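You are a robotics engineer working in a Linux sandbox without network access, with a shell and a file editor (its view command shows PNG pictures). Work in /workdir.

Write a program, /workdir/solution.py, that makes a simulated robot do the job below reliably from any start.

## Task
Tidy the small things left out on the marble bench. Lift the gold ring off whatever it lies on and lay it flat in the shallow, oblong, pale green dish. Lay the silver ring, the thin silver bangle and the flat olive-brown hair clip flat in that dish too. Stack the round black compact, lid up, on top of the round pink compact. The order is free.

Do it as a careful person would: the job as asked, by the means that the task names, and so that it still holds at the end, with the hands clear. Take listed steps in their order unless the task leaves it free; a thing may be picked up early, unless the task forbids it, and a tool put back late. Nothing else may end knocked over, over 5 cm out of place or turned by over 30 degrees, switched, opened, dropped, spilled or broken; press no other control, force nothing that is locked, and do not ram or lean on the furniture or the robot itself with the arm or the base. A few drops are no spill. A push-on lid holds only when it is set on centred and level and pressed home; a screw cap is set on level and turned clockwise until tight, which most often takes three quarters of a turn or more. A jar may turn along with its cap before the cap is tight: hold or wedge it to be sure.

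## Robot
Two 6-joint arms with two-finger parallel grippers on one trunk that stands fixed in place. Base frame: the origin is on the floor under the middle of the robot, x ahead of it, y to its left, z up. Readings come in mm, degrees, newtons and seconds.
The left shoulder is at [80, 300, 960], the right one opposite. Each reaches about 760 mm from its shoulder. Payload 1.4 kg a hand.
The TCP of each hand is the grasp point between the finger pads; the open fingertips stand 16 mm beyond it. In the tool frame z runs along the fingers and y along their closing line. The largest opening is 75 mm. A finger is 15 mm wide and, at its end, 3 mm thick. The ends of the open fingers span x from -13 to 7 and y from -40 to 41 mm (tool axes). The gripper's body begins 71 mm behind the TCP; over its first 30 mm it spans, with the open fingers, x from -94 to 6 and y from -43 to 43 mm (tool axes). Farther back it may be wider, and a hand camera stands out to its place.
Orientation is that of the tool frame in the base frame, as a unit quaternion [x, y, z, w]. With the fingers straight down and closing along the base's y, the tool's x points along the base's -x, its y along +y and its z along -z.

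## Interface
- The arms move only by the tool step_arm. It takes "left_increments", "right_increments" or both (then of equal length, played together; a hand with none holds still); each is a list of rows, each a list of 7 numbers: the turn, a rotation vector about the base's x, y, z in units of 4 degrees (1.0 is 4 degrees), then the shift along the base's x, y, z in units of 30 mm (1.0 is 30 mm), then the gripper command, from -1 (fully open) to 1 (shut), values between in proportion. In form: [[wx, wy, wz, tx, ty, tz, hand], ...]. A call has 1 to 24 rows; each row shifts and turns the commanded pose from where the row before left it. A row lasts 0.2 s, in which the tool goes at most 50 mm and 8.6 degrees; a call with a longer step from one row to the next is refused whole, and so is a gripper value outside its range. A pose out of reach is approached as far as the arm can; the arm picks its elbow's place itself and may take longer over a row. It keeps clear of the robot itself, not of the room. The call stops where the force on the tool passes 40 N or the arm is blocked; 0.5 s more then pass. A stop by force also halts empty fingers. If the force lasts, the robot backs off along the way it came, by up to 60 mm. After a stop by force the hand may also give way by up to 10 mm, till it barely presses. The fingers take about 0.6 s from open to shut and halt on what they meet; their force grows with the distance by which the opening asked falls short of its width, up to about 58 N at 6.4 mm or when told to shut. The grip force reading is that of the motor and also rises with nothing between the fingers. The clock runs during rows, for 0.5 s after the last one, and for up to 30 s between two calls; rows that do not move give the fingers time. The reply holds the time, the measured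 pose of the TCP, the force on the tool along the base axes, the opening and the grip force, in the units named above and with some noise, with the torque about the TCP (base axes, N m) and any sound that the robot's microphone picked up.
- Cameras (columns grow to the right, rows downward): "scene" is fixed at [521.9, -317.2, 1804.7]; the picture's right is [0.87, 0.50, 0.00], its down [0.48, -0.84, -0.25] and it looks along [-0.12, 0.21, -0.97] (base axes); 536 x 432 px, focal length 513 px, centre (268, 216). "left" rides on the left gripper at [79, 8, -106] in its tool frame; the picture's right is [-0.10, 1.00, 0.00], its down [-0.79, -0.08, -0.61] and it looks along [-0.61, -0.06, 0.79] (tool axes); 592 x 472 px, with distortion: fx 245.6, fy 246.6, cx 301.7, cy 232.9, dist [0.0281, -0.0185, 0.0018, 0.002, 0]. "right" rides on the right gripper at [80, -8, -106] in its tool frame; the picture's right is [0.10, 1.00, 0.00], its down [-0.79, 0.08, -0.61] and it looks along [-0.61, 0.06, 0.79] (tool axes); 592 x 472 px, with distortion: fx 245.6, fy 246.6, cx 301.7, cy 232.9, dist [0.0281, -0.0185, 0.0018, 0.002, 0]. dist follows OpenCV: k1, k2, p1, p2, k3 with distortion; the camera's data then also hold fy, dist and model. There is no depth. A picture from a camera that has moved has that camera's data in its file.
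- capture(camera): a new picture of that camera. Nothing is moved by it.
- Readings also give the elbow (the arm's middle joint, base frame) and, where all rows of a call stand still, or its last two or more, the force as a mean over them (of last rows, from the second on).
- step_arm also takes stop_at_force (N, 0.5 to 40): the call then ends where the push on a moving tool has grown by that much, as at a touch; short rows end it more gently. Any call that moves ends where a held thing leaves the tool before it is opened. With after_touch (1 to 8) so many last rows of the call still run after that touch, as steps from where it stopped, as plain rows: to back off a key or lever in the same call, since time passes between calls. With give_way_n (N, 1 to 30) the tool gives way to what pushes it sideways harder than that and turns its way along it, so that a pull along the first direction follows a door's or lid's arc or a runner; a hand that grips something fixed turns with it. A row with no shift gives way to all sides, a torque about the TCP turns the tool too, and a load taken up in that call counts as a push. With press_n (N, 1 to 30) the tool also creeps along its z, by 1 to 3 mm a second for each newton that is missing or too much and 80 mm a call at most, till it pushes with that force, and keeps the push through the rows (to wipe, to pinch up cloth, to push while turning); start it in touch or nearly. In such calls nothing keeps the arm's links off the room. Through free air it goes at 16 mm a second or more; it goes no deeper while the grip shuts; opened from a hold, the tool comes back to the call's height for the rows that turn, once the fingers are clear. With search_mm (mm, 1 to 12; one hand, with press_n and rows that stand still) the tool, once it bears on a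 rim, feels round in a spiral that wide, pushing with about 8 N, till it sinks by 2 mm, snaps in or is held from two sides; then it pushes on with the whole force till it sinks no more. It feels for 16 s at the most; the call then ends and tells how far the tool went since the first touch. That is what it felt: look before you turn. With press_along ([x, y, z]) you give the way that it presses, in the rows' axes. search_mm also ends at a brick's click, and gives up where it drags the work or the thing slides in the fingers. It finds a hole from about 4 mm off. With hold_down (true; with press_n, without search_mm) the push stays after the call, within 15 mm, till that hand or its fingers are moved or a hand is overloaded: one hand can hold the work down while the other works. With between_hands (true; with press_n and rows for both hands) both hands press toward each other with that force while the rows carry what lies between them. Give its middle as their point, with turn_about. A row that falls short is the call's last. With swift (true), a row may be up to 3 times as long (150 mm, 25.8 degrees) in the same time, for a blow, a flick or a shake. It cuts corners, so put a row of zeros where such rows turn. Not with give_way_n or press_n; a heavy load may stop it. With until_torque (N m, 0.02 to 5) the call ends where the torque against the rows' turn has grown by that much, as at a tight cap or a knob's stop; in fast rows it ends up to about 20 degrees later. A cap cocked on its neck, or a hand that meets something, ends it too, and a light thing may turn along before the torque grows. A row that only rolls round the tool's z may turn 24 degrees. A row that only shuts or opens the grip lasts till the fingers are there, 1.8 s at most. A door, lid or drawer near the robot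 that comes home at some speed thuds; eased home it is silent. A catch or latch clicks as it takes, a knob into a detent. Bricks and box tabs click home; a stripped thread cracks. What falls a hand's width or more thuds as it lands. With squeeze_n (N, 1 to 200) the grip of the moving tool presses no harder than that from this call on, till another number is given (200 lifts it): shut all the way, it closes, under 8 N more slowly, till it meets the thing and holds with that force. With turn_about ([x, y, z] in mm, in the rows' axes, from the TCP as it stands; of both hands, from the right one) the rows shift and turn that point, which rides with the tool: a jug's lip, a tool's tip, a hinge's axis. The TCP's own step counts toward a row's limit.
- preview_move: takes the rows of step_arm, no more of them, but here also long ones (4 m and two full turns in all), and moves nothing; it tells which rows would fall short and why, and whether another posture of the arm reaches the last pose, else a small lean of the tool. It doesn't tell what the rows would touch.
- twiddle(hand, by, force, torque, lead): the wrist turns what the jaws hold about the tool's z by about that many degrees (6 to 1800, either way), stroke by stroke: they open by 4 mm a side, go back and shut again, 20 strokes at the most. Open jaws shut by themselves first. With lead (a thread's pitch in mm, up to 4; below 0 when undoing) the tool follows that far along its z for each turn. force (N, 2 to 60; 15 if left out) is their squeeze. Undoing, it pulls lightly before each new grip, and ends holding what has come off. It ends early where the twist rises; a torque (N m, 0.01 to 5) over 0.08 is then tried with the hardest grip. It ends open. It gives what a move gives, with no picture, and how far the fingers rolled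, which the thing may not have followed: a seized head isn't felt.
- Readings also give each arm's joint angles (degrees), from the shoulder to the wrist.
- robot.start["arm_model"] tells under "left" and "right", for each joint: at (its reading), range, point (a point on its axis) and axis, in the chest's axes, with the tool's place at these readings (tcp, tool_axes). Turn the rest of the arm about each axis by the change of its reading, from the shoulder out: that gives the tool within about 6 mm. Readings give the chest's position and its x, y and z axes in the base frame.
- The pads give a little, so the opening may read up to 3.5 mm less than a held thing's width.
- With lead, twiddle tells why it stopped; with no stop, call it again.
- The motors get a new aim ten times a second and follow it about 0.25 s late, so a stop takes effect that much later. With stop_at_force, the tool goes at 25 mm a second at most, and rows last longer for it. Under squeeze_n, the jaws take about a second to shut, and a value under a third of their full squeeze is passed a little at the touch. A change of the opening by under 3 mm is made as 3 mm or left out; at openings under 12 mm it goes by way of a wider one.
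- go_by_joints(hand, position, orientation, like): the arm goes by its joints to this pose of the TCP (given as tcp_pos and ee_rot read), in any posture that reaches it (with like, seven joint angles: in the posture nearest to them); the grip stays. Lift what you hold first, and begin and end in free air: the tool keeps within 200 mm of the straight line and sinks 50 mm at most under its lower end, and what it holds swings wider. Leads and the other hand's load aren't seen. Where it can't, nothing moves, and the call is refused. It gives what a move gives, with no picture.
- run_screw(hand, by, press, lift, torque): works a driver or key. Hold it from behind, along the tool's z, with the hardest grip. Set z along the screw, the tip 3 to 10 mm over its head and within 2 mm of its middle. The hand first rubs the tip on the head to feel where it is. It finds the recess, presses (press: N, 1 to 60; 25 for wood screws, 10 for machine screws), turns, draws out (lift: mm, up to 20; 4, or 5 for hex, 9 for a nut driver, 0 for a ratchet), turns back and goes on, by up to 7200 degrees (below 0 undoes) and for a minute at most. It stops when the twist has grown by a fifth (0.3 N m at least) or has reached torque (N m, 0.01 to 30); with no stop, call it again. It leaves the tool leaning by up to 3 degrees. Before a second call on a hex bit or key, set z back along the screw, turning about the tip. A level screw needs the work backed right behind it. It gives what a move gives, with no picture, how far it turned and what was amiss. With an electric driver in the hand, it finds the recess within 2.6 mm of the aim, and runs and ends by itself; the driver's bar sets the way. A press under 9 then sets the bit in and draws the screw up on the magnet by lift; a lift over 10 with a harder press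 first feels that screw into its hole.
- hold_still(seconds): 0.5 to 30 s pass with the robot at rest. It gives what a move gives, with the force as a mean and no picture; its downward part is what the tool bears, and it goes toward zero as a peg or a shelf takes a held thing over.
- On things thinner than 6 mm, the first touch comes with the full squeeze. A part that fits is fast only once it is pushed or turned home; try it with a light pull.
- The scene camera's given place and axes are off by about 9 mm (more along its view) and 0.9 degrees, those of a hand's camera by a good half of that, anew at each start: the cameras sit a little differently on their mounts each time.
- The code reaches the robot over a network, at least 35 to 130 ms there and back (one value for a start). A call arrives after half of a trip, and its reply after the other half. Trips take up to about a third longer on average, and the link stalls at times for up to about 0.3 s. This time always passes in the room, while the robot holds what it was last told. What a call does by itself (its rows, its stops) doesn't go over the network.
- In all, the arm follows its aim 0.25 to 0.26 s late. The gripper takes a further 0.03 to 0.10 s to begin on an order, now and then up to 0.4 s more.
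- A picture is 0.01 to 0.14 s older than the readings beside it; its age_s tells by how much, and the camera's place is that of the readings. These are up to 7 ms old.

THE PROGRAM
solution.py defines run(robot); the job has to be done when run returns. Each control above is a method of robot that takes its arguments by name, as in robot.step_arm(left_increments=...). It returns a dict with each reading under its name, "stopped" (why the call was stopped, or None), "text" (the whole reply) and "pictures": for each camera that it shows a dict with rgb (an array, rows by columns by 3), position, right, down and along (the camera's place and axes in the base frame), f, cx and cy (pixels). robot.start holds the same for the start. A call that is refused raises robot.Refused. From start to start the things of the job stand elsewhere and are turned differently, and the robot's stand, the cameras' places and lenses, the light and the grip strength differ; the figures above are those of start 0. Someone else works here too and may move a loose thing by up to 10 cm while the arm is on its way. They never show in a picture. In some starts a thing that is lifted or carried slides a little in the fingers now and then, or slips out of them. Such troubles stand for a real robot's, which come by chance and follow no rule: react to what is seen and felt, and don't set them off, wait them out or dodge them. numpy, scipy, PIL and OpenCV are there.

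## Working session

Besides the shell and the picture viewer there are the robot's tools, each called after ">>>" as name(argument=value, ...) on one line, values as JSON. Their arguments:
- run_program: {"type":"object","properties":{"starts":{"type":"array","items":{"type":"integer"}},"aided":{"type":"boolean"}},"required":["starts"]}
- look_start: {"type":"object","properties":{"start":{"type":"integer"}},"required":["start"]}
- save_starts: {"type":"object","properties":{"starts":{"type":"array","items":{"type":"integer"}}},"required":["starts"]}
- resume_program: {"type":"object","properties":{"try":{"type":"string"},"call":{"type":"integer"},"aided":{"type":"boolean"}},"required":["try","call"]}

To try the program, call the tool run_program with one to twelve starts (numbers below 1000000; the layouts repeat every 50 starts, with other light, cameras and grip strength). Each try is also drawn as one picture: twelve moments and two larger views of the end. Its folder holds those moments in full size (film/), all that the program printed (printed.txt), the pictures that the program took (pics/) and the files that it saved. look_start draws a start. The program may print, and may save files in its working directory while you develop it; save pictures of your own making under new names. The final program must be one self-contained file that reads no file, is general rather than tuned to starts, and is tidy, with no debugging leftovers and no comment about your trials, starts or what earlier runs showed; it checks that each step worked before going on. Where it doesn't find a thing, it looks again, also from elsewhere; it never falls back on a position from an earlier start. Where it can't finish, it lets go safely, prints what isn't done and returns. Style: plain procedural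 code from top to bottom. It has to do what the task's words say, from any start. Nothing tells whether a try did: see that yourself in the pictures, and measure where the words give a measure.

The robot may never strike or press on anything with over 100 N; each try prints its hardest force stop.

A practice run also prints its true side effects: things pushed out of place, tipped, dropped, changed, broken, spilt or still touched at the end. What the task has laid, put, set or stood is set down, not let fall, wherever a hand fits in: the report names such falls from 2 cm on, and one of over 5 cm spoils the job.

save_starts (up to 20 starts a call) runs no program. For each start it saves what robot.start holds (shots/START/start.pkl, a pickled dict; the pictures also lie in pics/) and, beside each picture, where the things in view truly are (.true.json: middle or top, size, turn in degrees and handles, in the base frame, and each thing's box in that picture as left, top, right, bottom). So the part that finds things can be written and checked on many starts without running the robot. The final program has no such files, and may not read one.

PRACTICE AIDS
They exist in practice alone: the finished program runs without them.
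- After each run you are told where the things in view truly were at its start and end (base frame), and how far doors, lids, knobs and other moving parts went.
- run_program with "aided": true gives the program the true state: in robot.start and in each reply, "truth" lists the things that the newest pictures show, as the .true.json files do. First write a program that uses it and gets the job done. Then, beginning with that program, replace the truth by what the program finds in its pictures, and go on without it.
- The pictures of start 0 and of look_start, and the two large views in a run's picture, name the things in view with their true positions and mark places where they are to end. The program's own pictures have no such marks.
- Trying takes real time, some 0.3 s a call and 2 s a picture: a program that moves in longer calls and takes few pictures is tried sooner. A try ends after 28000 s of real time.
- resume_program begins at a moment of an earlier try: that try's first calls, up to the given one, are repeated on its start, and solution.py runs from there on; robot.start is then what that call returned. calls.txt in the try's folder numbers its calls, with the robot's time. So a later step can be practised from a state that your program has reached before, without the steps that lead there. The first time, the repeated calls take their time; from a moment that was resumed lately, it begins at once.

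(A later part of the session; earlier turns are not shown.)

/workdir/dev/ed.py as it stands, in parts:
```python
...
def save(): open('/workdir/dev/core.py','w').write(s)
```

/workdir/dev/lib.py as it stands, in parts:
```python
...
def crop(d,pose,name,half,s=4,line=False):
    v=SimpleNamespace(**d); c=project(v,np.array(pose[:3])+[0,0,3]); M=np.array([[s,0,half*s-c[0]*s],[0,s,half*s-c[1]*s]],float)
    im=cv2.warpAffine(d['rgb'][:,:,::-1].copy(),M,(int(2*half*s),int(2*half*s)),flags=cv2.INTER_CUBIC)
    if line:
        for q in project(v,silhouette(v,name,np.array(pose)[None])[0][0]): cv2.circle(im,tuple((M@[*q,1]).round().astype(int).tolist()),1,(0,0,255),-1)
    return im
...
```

View /tmp/ends.png

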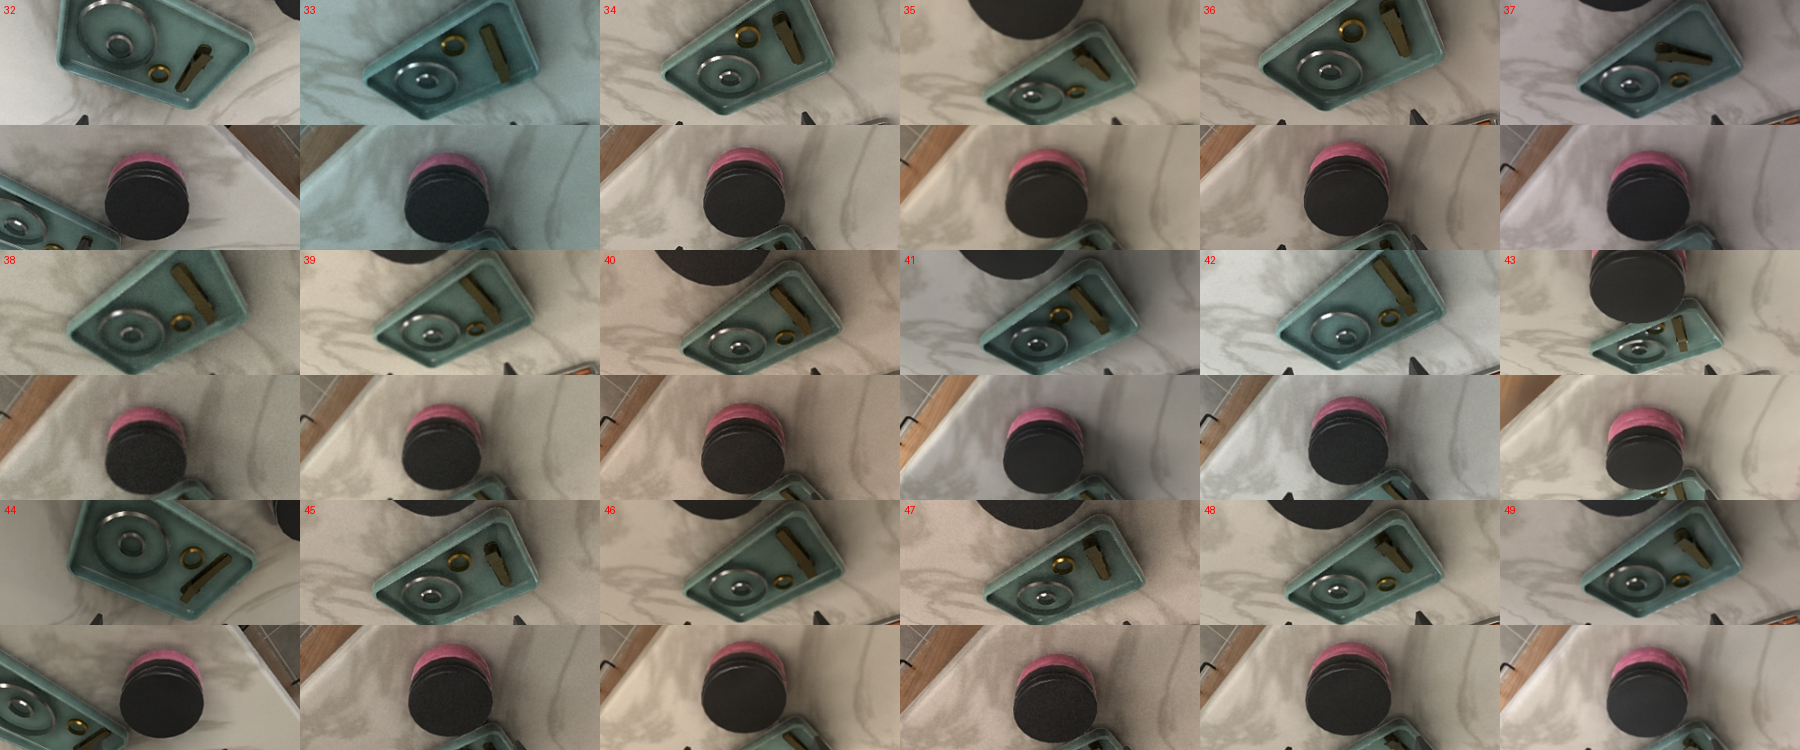

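```bash
cd /workdir && python3 - <<'E'
import glob
from PIL import Image, ImageDraw
for s in range(32,50):
    r=glob.glob(f'runs/03[45]_start{s}')[0]
    L=[l.split() for l in open(r+'/calls.txt')]
    pics=[g for g in sorted(glob.glob(r+'/pics/*.png')) if '/000_' not in g]
    caps=[int(l[0]) for l in L if l[3]=='capture']
    print(s,' '.join(f"{p.split('_')[-1][0]}{c}" for c,p in list(zip(caps,pics))[5:]))
sel={37:(9,16),41:(9,16),47:(9,17),36:(9,17),35:(9,16)}
im=Image.new('RGB',(8*230,len(sel)*184))
for j,(s,(a,b)) in enumerate(sel.items()):
    r=glob.glob(f'runs/03[45]_start{s}')[0]
    pics=[g for g in sorted(glob.glob(r+'/pics/*.png')) if '/000_' not in g]
    for i,g in enumerate(pics[a:b]):
        p=Image.open(g).convert('RGB').crop((130,20,475,296)).resize((230,184)); ImageDraw.Draw(p).text((3,3),f'{s} #{a+i}',fill=(255,0,0)); im.paste(p,(i*230,j*184))
im.save('/tmp/x.png')
E
```

```text
32 r19 r22 r34 r43 r46 r49 r60 r71 r74 r77 r89 r99 r102 r105 r117 r127 l132 l135 l146 l157 r161 r164
33 r21 r24 r36 r47 l52 l55 l67 l83 r88 r91 r103 r113 l118 l121 l132 l142 l145 l148 l159 l168 l171 l174
34 r21 r24 r37 r48 l54 l57 l69 l80 l83 l86 l99 l109 l112 l115 l126 l136 l139 l142 l154 l163 l166 l169
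35 r19 r22 r33 r43 l48 l51 l54 l57 l69 l78 r83 r86 r97 r106 r109 r112 r124 r135 l141 l144 l156 l164 l167 l170
36 r21 r24 r36 r46 l52 l55 l60 l63 l66 l77 l88 l91 l94 l106 l116 l119 l122 l133 l143 l146 l149 l162 l171 l174 l177
37 r19 r22 r35 r47 l52 l55 l60 l63 l66 l78 l90 r95 r98 r110 r120 r123 r126 r138 r148 l153 l156 l167 l176 l179 l182
38 r21 r24 r35 r47 l52 l55 l67 l77 l80 l83 l93 l104 r109 r112 r126 r137 l143 l146 l157 l167 l170 l173
39 r19 r22 r34 r47 l52 l55 l67 l78 r83 r86 r97 r108 r111 r114 r127 r139 l145 l148 l161 l170 l173 l176
40 r19 r22 r34 r44 l49 l52 l64 l74 r79 r82 r94 r104 r107 r110 r123 r133 l139 l142 l153 l164 l167 l170
41 r19 r22 r35 r45 l51 l54 l59 l62 l65 l77 l89 r94 r97 r109 r122 l127 l130 l143 l146 l149 l160 l169 l172 l175 l186 l194 l197 l200
42 r19 r22 r33 r44 l50 l53 l65 l75 r80 r83 r95 r108 r111 r114 r127 r137 l142 l145 l156 l165 l168 l171
43 r21 r24 r35 r48 l54 l57 l70 l81 r87 r90 r102 r118 r121 r124 r137 r140 r143 r157 r160 r163 r176 r179 r182 r194 r203 l209 l212 l224 l235 l238 l241
44 r19 r22 r34 r44 l49 l52 l64 l74 r79 r82 r92 r103 r106 r109 r121 r131 l137 l140 l152 l162 r166 r169
45 r21 r24 r35 r45 l51 l54 l66 l76 r81 r84 r96 r105 l110 l113 l123 l133 l136 l139 l151 l160 l163 l166
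46 r19 r22 r35 r46 l51 l54 l66 l77 r82 r85 r96 r106 r109 r112 r123 r136 l141 l144 l156 l165 l168 l171
47 r19 r22 r34 r46 l51 l54 l64 l74 l77 l80 l91 l101 r107 r110 r121 r132 r135 r138 r149 r159 l164 l167 l179 l188 l191 l194
48 r19 r22 r34 r44 l49 l52 l63 l73 r78 r81 r91 r103 r106 r109 r122 r134 l140 l143 l156 l164 l167 l170
49 r19 r22 r34 r45 l51 l54 l66 l78 r83 r86 r97 r107 r110 r113 r126 r137 l142 l145 l159 r164 r167 r178 r190 l195 l198 l208 l217 l220 l223
```

View /tmp/x.png

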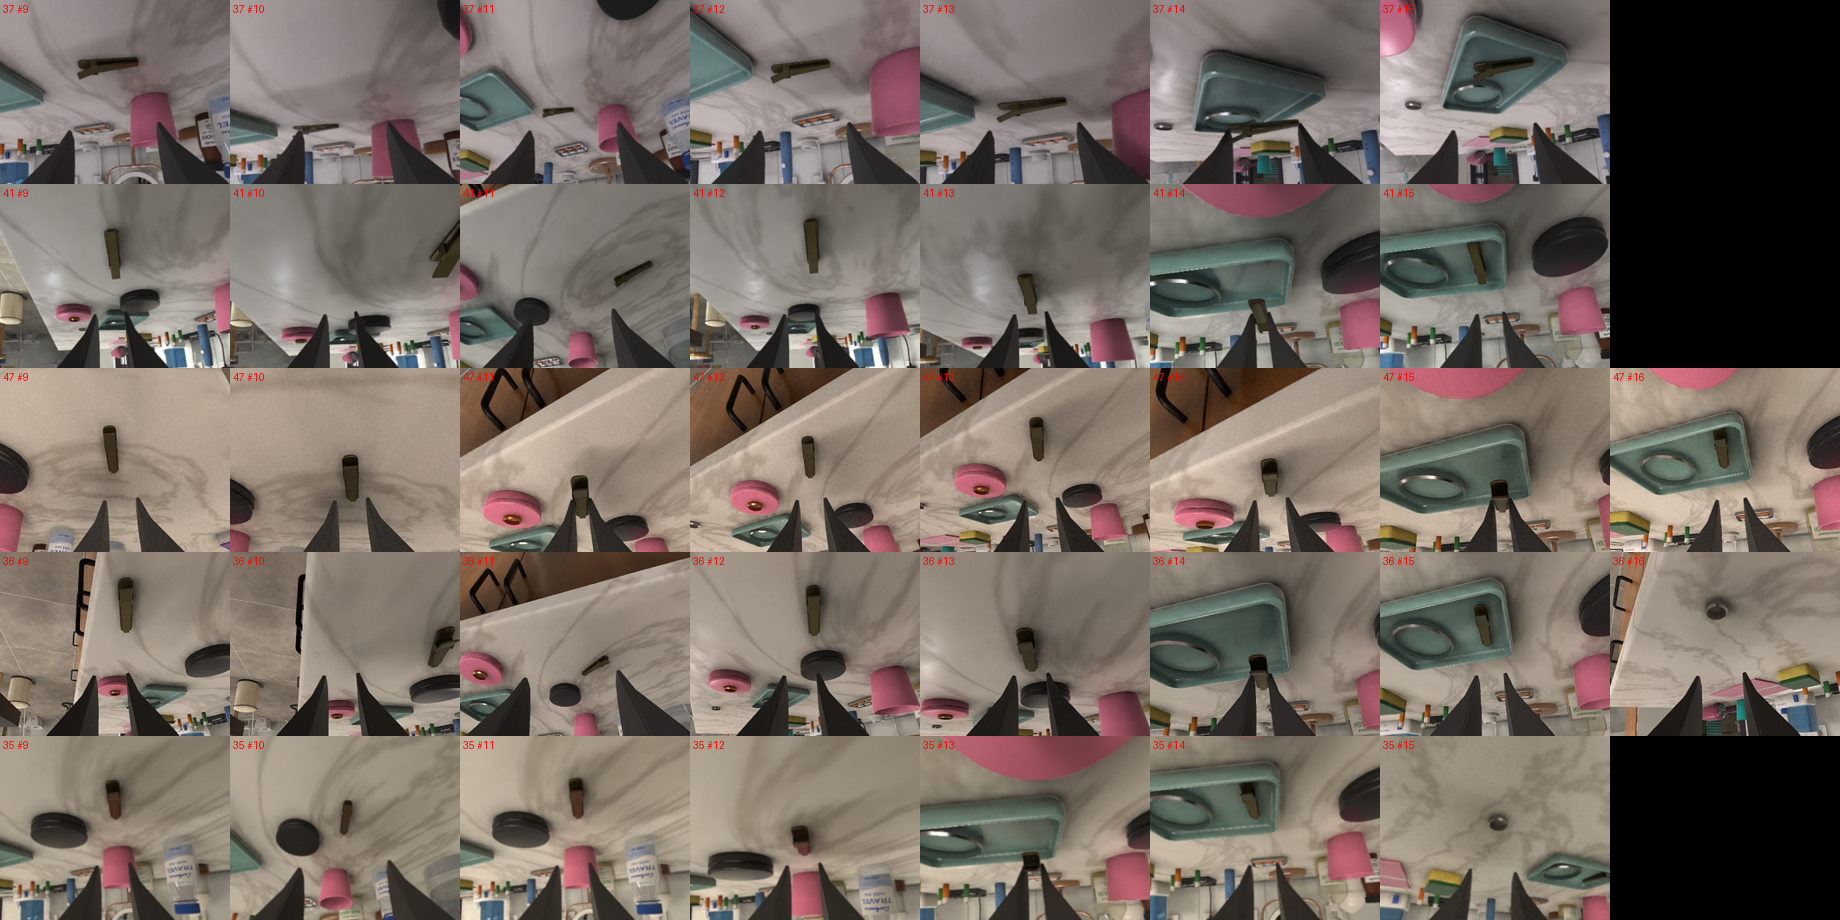

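```bash
cd /workdir && cmp solution.py bak/final.py && echo same && wc -l solution.py && for s in 41 43 49; do echo == $s; ls runs/035_start$s; cat runs/035_start$s/printed.txt; ls runs/035_start$s/pics | grep png | grep -v '^000' | tr '\n' ' '; echo; done
```

```text
same
1660 solution.py
== 41
calls.txt
film
film.png
pics
printed.txt
solution.py
All five things are in their places.
004_scene.png 008_left.png 012_left.png 017_right.png 021_right.png 025_right.png 028_right.png 045_right.png 058_right.png 066_left.png 069_left.png 076_left.png 079_left.png 083_left.png 098_left.png 112_left.png 118_right.png 122_right.png 135_right.png 150_right.png 156_left.png 159_left.png 173_left.png 177_left.png 180_left.png 192_left.png 202_left.png 205_left.png 209_left.png 221_left.png 229_left.png 232_left.png 236_left.png 
== 43
calls.txt
film
film.png
pics
printed.txt
solution.py
All five things are in their places.
006_scene.png 010_left.png 014_left.png 020_right.png 024_right.png 028_right.png 031_right.png 045_right.png 061_right.png 069_left.png 072_left.png 088_left.png 101_left.png 109_right.png 112_right.png 126_right.png 144_right.png 147_right.png 150_right.png 165_right.png 168_right.png 172_right.png 187_right.png 191_right.png 194_right.png 208_right.png 211_right.png 215_right.png 228_right.png 237_right.png 244_left.png 247_left.png 260_left.png 272_left.png 275_left.png 278_left.png 
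== 49
calls.txt
film
film.png
pics
printed.txt
solution.py
All five things are in their places.
004_scene.png 008_left.png 012_left.png 017_right.png 021_right.png 025_right.png 028_right.png 043_right.png 057_right.png 065_left.png 068_left.png 083_left.png 098_left.png 104_right.png 108_right.png 121_right.png 132_right.png 136_right.png 139_right.png 154_right.png 166_right.png 172_left.png 175_left.png 191_left.png 197_right.png 200_right.png 212_right.png 225_right.png 231_left.png 234_left.png 245_left.png 254_left.png 257_left.png 261_left.png 
```

```bash
cd /workdir && sed -n 1,400p solution.py
```

```text
"""Tidy the marble bench: the rings, the bangle and the hair clip go into the green dish,
and the black compact goes onto the pink one.

The scene camera gives a map of the bench top. Each hand picture is matched to the marble's
veins on that map, which tells where the hand really is. All places are in the map's frame.
Lengths are in mm and angles in radians, unless a name or a comment says otherwise.
A thing's pose is the middle of its foot (x, y, z), its yaw, how steeply it rises along x and y,
and its roll, which is a quarter turn for a clip that stands on its edge.
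"""
from types import SimpleNamespace

import cv2
import numpy as np
from scipy.spatial.transform import Rotation

BENCH = 850.0           # height of the bench top
CELL = 1.5              # size of a map cell
FULL_OPENING = 75.0
NOMINAL_TIPS = np.array([5.0, 0.0, 16.0])   # the middle between the fingertips, in the tool's frame
CARRY = 34.0            # height over the bench at which things are carried
TRAVEL = 70.0           # height at which an empty hand travels
DISH_FLOOR = 4.0        # height of the dish's floor
DISH_ROOM = (65.0, 40.0)    # half sizes of the flat part of that floor
UP = np.array([0.0, 0.0, 1.0])
SIDES = {"left": 1, "right": -1}
JOBS = ("bangle", "clip", "silver", "gold", "black")

# half: half length and width; corner: corner radius; tall: height (at each end, for the clip);
# side: corners of its side's profile, as inset and share of the height; wall: thickness, if it is hollow;
# mix: weights of lightness, redness and yellowness that make the thing stand out, by contrast.
COMPACT = dict(half=(35, 35), corner=35, tall=(18, 18), side=((1.3, 0), (0.5, 0.9), (2.8, 1)))
BAND = ((1.2, 0), (0.6, 0.45), (1.9, 1))
THINGS = {
    "dish": dict(label="green dish", half=(75, 50), corner=10, tall=(16, 16), side=((4, 0), (0.7, 0.5), (2, 1)),
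                 wall=5, mix=(0, -1, 0), contrast=0.08),
    "pink": dict(COMPACT, label="pink compact", mix=(0, 1, 0), contrast=0.2),
    "black": dict(COMPACT, label="black compact", mix=(-1, 0, 0), contrast=0.5, squeeze=22),
    "clip": dict(label="hair clip", half=(30, 6.2), corner=3, tall=(2.5, 12.5), side=((0.8, 0), (0, 0.3), (2, 1)),
                 mix=(-0.35, 0, 1), contrast=0.22, squeeze=18),
    "bangle": dict(label="bangle", half=(33, 33), corner=33, tall=(9, 9), side=((-0.6, 0), (0.3, 0.5), (1.3, 1)),
                   wall=2.2, mix=(-1, 0, 0), contrast=0.12, squeeze=14),
    "gold": dict(label="gold ring", half=(11, 11), corner=11, tall=(6, 6), side=BAND,
                 mix=(-0.6, 0, 0.8), contrast=0.22, squeeze=18),
    "silver": dict(label="silver ring", half=(11.5, 11.5), corner=11.5, tall=(7, 7), side=BAND,
                   mix=(-1, 0, 0), contrast=0.22, squeeze=18),
}

# The clip's base, jaw, lever and hinge, each by four sections: place along it, height, half width, thickness.
CLIP_PARTS = (((-29.5, 0, 3, 1.9), (-26.5, 0, 6, 1.9), (26.5, 0, 6, 1.9), (29.5, 0, 3, 1.9)),
              ((-26.6, 0.6, 4.2, 2.6), (14.3, 5.8, 4.2, 2.6)) * 2,
              ((14.3, 5.8, 4.5, 2.6), (28.8, 11.2, 4.5, 2.6)) * 2,
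              ((9.7, 0.5, 6, 8), (18.9, 0.5, 6, 8)) * 2)
CLIP_CORNERS = np.array([[(along, side * half, low + up - 4) for along, low, half, thick in part
                          for side in (-1, 1) for up in (0, thick)] for part in CLIP_PARTS])

# How far friction keeps each joint behind its aim, and the turn over which that builds up.
PLAY = np.radians([0.12, 0.6, 0.3, 0.2, 0.1, 0.1])
PLAY_ONSET = np.radians(0.12)

# Bends of the elbow, and how far it may turn in a row at each without shaking the hand (degrees).
ELBOW_PACE = ((20, 34, 46, 64), (1.0, 1.5, 3.5, 12.0))

# Sections of a finger: distance behind its tip along the tool's z, width, thickness.
FINGER = ((0, 10, 2.5), (13, 18, 5), (27, 28, 8.5), (68, 78, 40))


# ---------------------------------------------------------------- geometry

def turn(vector):
    return Rotation.from_rotvec(vector).as_matrix()


def turn_of(matrix):
    return Rotation.from_matrix(matrix).as_rotvec()


def dot(a, b):
    return (a * b).sum(-1)


def length(vector):
    return np.linalg.norm(vector, axis=-1)


def unit(vector):
    return vector / (length(vector)[..., None] + 1e-9)


def level(angle):
    """The level unit vector with this heading."""
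    return np.stack([np.cos(angle), np.sin(angle), np.zeros(np.shape(angle))], -1)


def wrapped(angle):
    return (angle + np.pi) % (2 * np.pi) - np.pi


def tool_axes(heading, lean):
    """Axes of a tool that closes along a level line and leans out along its heading."""
    side = level(heading + np.pi / 2)
    along = level(heading) * np.sin(lean) - UP * np.cos(lean)
    return np.stack([np.cross(side, along), side, along], -1)


def combinations(*values):
    return np.stack(np.meshgrid(*values, indexing="ij"), -1).reshape(-1, len(values))


def flat_poses(places, yaws):
    return np.c_[places, np.zeros(len(places)) + yaws, np.zeros((len(places), 3))]


def is_flat(pose):
    return length(pose[4:]) < 0.1


def axes_of(poses):
    """A thing's own axes at each pose, leaving its roll aside."""
    return turn(np.cross(poses[..., 4:] * [1, 1, 0], UP)) @ turn(poses[..., 3:4] * UP)


def overhang(name, pose):
    """How far the ends of a leaning thing lie above and below its middle."""
    return THINGS[name]["half"][0] * length(pose[4:6])


def top_of(name, pose):
    return pose[2] + max(THINGS[name]["tall"]) + overhang(name, pose)


def in_frame_of(pose, points):
    """Level coordinates of points along and across a pose."""
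    x, y = points[..., 0] - pose[0], points[..., 1] - pose[1]
    c, s = np.cos(pose[3]), np.sin(pose[3])
    return c * x + s * y, c * y - s * x


def outside(name, pose, points):
    """How far points lie outside a thing's outline, seen from above; negative within."""
    thing = THINGS[name]
    u, v = in_frame_of(pose, points)
    u = np.abs(u) - thing["half"][0] + thing["corner"]
    v = np.abs(v) - thing["half"][1] + thing["corner"]
    return np.hypot(np.maximum(u, 0), np.maximum(v, 0)) + np.minimum(np.maximum(u, v), 0) - thing["corner"]


def gap_to(name, pose, points):
    """Level distance from points to a thing, which for a hollow one is to its wall."""
    gap = outside(name, pose, points)
    wall = THINGS[name].get("wall")
    return gap if wall is None else np.maximum(gap, -gap - wall)


def is_round(name):
    return THINGS[name]["corner"] == THINGS[name]["half"][0]


def outline(name, poses):
    """For each pose: points round a thing's foot, their outward normals, its own up and its height there."""
    thing = THINGS[name]
    (a, b), r = thing["half"], thing["corner"]
    if is_round(name):
        normals = level(np.linspace(0, 2 * np.pi, 20 if r < 20 else 36, endpoint=False))
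        points = r * normals
    else:
        points, normals = [], []
        for quarter in range(4):
            out, on = level(quarter * np.pi / 2), level((quarter + 1) * np.pi / 2)
            far, wide = (a, b) if quarter % 2 == 0 else (b, a)
            count = max(2, round(10 * wide / a))
            for share in (2 * np.arange(count) + 1) / count - 1:
                points.append(out * far + on * share * (wide - r))
                normals.append(out)
            points.append(out * (far - r) + on * (wide - r) + unit(out + on) * r)
            normals.append(unit(out + on))
        points, normals = np.array(points), np.array(normals)
    tall, on_edge = np.interp(points[:, 0], (-a, a), thing["tall"]), poses[:, 6:] != 0
    points = np.where(on_edge[..., None], points * np.c_[np.ones(len(tall)), tall / (2 * b) + 0.08, 0 * tall], points)
    spin = axes_of(poses).transpose(0, 2, 1)
    return poses[:, None, :3] + points @ spin, normals @ spin, spin[:, 2:], np.where(on_edge, 2 * b, tall)


def finger_section(back, opening, side):
    """Corners of a finger's section, in the tool's axes from the middle between the tips."""
    wide, thick = (np.interp(back, *np.array(FINGER).T[[0, k]]) for k in (1, 2))
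    return [(x, side * (opening / 2 + y), -back) for x in (0, -wide) for y in (0, thick)]


# ---------------------------------------------------------------- the arms

def describe_arm(start, hand):
    model, chest = start["arm_model"][hand], np.array(start["chest position"])
    point, roll = np.array(model["point"]) + chest, np.array(model["axis"][6])
    wrist = point[6] + roll * dot(point[5] - point[6], roll)
    tcp, axes = np.array(model["tcp"]) + chest, np.array(model["tool_axes"]).T
    read_tcp, read_axes = read_pose(start, hand)
    camera = view_of(start["pictures"][hand])
    arm = SimpleNamespace(
        name=hand, base=np.array([*point[0, :2], point[1, 2]]), offset=length(point[1, :2] - point[0, :2]),
        upper=length(point[3] - point[1]), fore=length(point[4] - point[3]), neck=length(wrist - point[4]),
        wrist=(wrist - tcp) @ axes, camera_place=(camera.place - read_tcp) @ read_axes,
        camera_axes=read_axes.T @ camera.axes, aim=read_tcp, lead=np.zeros(6), opening=FULL_OPENING,
        sightings=[], open_views=[], errors=np.zeros(len(ERROR_SIZES)), parked=False, calibrated=False)
    arm.tips = NOMINAL_TIPS - arm.camera_place
    arm.flex_limit = posture(arm, tcp, axes).angles[3] + np.radians(model["range"][4][1] - model["at"][4])
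    return arm


def read_pose(readings, hand):
    return np.array(readings[hand + "_tcp_pos"]), Rotation.from_quat(readings[hand + "_ee_rot"]).as_matrix()


def posture(arm, tcp, axes):
    """The joints' angles, axes and places and the reach to spare, for poses of the tool."""
    wrist, along = tcp + axes @ arm.wrist, axes[..., 2]
    out = unit((wrist - arm.base) * [1, 1, 0])
    side = np.cross(UP, out)
    neck = unit(along - side * dot(along, side)[..., None])
    shoulder, knuckle, across = arm.base + out * arm.offset, wrist - neck * arm.neck, np.cross(neck, side)
    spare = arm.upper + arm.fore - length(knuckle - shoulder)
    span = arm.upper + arm.fore - np.maximum(spare, 6)
    bend = np.arccos(np.clip((span ** 2 - arm.upper ** 2 - arm.fore ** 2) / (2 * arm.upper * arm.fore), -1, 1))
    rise = (np.arctan2((knuckle - shoulder)[..., 2], dot(knuckle - shoulder, out))
            + np.arctan2(arm.fore * np.sin(bend), arm.upper + arm.fore * np.cos(bend)))
    elbow = shoulder + arm.upper * (out * np.cos(rise)[..., None] + UP * np.sin(rise)[..., None])
    angles = [np.arctan2(out[..., 1], out[..., 0]), rise, bend,
              rise - bend - np.arctan2(neck[..., 2], dot(neck, out)), np.arcsin(dot(along, side)),
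              np.arctan2(dot(axes[..., 1], across), -dot(axes[..., 0], across))]
    return SimpleNamespace(
        angles=np.stack(angles, -1), spare=spare, out=out,
        joints=[(UP + 0 * out, arm.base), (side, shoulder), (side, elbow), (side, knuckle),
                (across, wrist), (along, wrist)],
        levers=[dot(wrist - shoulder, out) / 400, dot(wrist - elbow, out) / 250])


def poses_at(arm, angles):
    """The tool's places and axes at rows of joint angles."""
    swing, rise, bend, flex, yaw, roll = angles.T[..., None]
    out = level(swing[:, 0])
    side = np.cross(UP, out)
    upper, fore, neck = (out * np.cos(slope) + UP * np.sin(slope) for slope in (rise, rise - bend, rise - bend - flex))
    wrist = arm.base + arm.offset * out + arm.upper * upper + arm.fore * fore + arm.neck * neck
    along, across = neck * np.cos(yaw) + side * np.sin(yaw), np.cross(neck, side)
    closing = np.cross(across, along) * np.cos(roll) + across * np.sin(roll)
    axes = np.stack([np.cross(closing, along), closing, along], -1)
    return wrist - axes @ arm.wrist, axes


def strain(arm, tcp, axes):
    """A cost for poses near the end of the arm's reach; infinite beyond it."""
    pose = posture(arm, tcp, axes)
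    usable = (pose.spare > 8) & (pose.angles[..., 3] < arm.flex_limit - 0.05) & (np.abs(pose.angles[..., 5]) < 1.9)
    return np.where(usable, np.interp(pose.spare, (8, 13, 20, 30, 50), (24, 13, 6, 2, 0)), np.inf)


# Expected sizes of what sets the true hand apart from its readings: six joint offsets, two sags,
# the camera mount's shift and turn, and the map's shift, turn and scale.
ERROR_SIZES = np.array([0.035] * 6 + [0.012] * 2 + [6.0] * 3 + [0.01] * 3 + [20.0, 20.0, 0.017, 0.013])


def error_effects(arm, tcp, axes):
    """The shift and turn of the hand camera for a unit of each of those errors."""
    camera, pose = tcp + axes @ arm.camera_place, posture(arm, tcp, axes)
    none, from_middle = 0 * camera, camera - [500, 0, BENCH]
    effects = [(np.cross(axis, camera - point), axis) for axis, point in pose.joints]
    effects += [tuple(part * lever[..., None] for part in effects[k + 1]) for k, lever in enumerate(pose.levers)]
    effects += [(axes[..., k], none) for k in range(3)] + [(none, axes[..., k]) for k in range(3)]
    effects += [(none + [1, 0, 0], none), (none + [0, 1, 0], none),
                (np.cross(UP, from_middle), none + UP), (from_middle, none)]
    return np.stack([np.concatenate(effect, -1) for effect in effects], -1)


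def spread(shift, degrees):
    return np.diag([shift ** 2] * 3 + [np.radians(degrees) ** 2] * 3)


def fit_errors(arm, tcp, axes):
    """Fit the arm's errors to its sightings, trusting those near this pose most; give the covariance."""
    normal, weighted = np.diag(ERROR_SIZES ** -2.0), np.zeros(len(ERROR_SIZES))
    for seen in arm.sightings:
        away = length(seen.tcp - tcp) / 100 + length(turn_of(seen.axes @ axes.T)) / 0.5
        weight = seen.effects.T @ np.linalg.inv(seen.covariance + spread(0.3 + away, 0.1 + 0.2 * away))
        normal, weighted = normal + weight @ seen.effects, weighted + weight @ seen.error
    covariance = np.linalg.inv(normal)
    arm.errors = covariance @ weighted
    return covariance


def as_true(arm, tcp, axes):
    """Where the middle between the fingertips really is, and the true axes, at these readings."""
    error = error_effects(arm, tcp, axes) @ arm.errors
    true_axes = turn(error[..., 3:]) @ axes
    return tcp + axes @ arm.camera_place + error[..., :3] + true_axes @ arm.tips * (1 + arm.errors[-1]), true_axes


def as_read(arm, tips, true_axes):
    """The readings at which the fingertips really have this pose."""
    tcp, axes = tips - true_axes @ (arm.camera_place + arm.tips), true_axes
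    for _ in range(3):
        got, got_axes = as_true(arm, tcp, axes)
        tcp, axes = tcp + tips - got, true_axes @ np.swapaxes(got_axes, -1, -2) @ axes
    return tcp, axes


# ---------------------------------------------------------------- pictures

def blur(image, sigma):
    return cv2.GaussianBlur(image, (0, 0), sigma, borderType=cv2.BORDER_REPLICATE)


def disc(radius):
    return cv2.getStructuringElement(cv2.MORPH_ELLIPSE, (2 * radius + 1, 2 * radius + 1))


def view_of(picture):
    """A picture as lightness, redness and yellowness (all logarithmic), with its camera."""
    u, _, v = np.linalg.svd(np.array([picture["right"], picture["down"], picture["along"]], float).T)
    rgb = np.asarray(picture["rgb"], np.float32)
    red, green, blue = cv2.split(np.log(blur(rgb, 0.6) + 4))
    return SimpleNamespace(
        grey=rgb.mean(2), tones=np.dstack([(red + green + blue) / 3, red - green, (red + green) / 2 - blue]),
        free=np.ones(rgb.shape[:2], np.float32), place=np.array(picture["position"], float), axes=u @ v,
        focal=np.array([picture["f"], picture.get("fy", picture["f"])], float),
        centre=np.array([picture["cx"], picture["cy"]]) - 0.5,
        lens=np.array(picture.get("dist", np.zeros(5)), float), close=False)


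def pixels_of(view, local):
    """Pixels of points that are given in the camera's own axes."""
    depth = np.maximum(local[..., 2], 1e-3)
    x, y = np.clip(local[..., 0] / depth, -2, 2), np.clip(local[..., 1] / depth, -2, 2)
    k1, k2, p1, p2 = view.lens[:4]
    r2 = np.minimum(x * x + y * y, 3)
    gain = 1 + r2 * (k1 + r2 * k2)
    pixels = np.stack([x * gain + 2 * p1 * x * y + p2 * (r2 + 2 * x * x),
                       y * gain + 2 * p2 * x * y + p1 * (r2 + 2 * y * y)], -1) * view.focal + view.centre
    return np.where(local[..., 2:] > 1, pixels, -1000.0)


def project(view, points):
    return pixels_of(view, (points - view.place) @ view.axes)


def sample(image, pixels):
    """The image's values at any array of pixels; zero outside it."""
    count = pixels.size // 2
    rows = np.zeros((count // 512 + 1, 512, 2), np.float32)
    rows.reshape(-1, 2)[:count] = pixels.reshape(-1, 2)
    values = cv2.remap(image, rows, None, cv2.INTER_LINEAR)
    return values.reshape(-1, *image.shape[2:])[:count].reshape(*pixels.shape[:-1], *image.shape[2:])


def balance(view, points):
    """Make the view's tones relative to the marble, which most of these points lie on."""
    pixels = project(view, points)
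    tones = sample(view.tones, pixels)[sample(view.free, pixels) > 0.99]
    tones = tones[np.hypot(tones[:, 1] - 0.03, tones[:, 2] - 0.07) < 0.22]
    if len(tones) < 30:
        tones = view.tones[view.free > 0][::23]
    view.tones = view.tones - np.median(tones[tones[:, 0] > np.percentile(tones[:, 0], 80) - 0.3], 0)


def colours(tones):
    light, red, yellow = np.moveaxis(tones, -1, 0)
    return dict(
        marble=(np.abs(red) < 0.08) & (yellow > -0.09) & (yellow < 0.17) & (light > -0.65),
        shade=(np.abs(red) < 0.12) & (yellow > -0.09) & (yellow < 0.17) & (light > -1.05),
        dish=(red < -0.08) & (red > -0.4) & (yellow < 0.03) & (light > -1.4),
        pink=(red > 0.12) & (yellow < 0.2) & (light > -1.4),
        black=(light < -0.5) & (red > -0.2) & (red < 0.3) & (yellow < 0.1),
        clip=(yellow > 0.15) & (red > -0.2) & (red < 0.24) & (light < 0.05),
        gold=(yellow > 0.1) & (red > -0.2),
        silver=(red < 0.12) & (red > -0.33) & (yellow < 0.12) & (yellow > -0.2) & (light > -1.8))


def mask_gripper(view, arm, opening):
    hidden = np.zeros(view.grey.shape, np.uint8)
    for side in (-1, 1):
        for near, far in zip(FINGER, FINGER[1:]):
            corners = finger_section(near[0], opening, side) + finger_section(far[0], opening, side)
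            pixels = pixels_of(view, (arm.tips + corners) @ arm.camera_axes)
            cv2.fillConvexPoly(hidden, cv2.convexHull(pixels.round().astype(np.int32)), 1)
    hidden[int(pixels[:, 1].min() + 0.4 * np.ptp(pixels[:, 1])):] = 1
    view.free = 1 - cv2.dilate(hidden, disc(3 if arm.calibrated else 20)).astype(np.float32)


def measure_fingertips(arm, views, opening):
    """The vector from the camera to the middle between the open fingertips, or None.
    The brightest of several pictures is taken at each pixel, so the fingers stand out.
    A dark shape that does not end in a narrow point is not taken for a finger."""
    view, nominal = views[0], NOMINAL_TIPS - arm.camera_place
    grey = np.max([blur(v.grey, 0.6) / np.percentile(v.grey[:260], 75) for v in views], 0)
    matrix = np.array([[view.focal[0], 0, view.centre[0]], [0, view.focal[1], view.centre[1]], [0, 0, 1]])
    rows, targets = [], []
    for side in (-1, 1):
        offset = np.array([0, side * (opening / 2 + 1), 0])
        left, top = (pixels_of(view, (nominal + offset) @ arm.camera_axes) - [50, 55]).astype(int)
        box = cv2.resize(grey[top:top + 120, left:left + 100], None, fx=4, fy=4, interpolation=cv2.INTER_CUBIC)
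        dark = box < (np.percentile(box, 4) + np.median(box[:160])) / 2
        _, labels = cv2.connectedComponents(cv2.morphologyEx(dark.astype(np.uint8), cv2.MORPH_OPEN, disc(3)))
```

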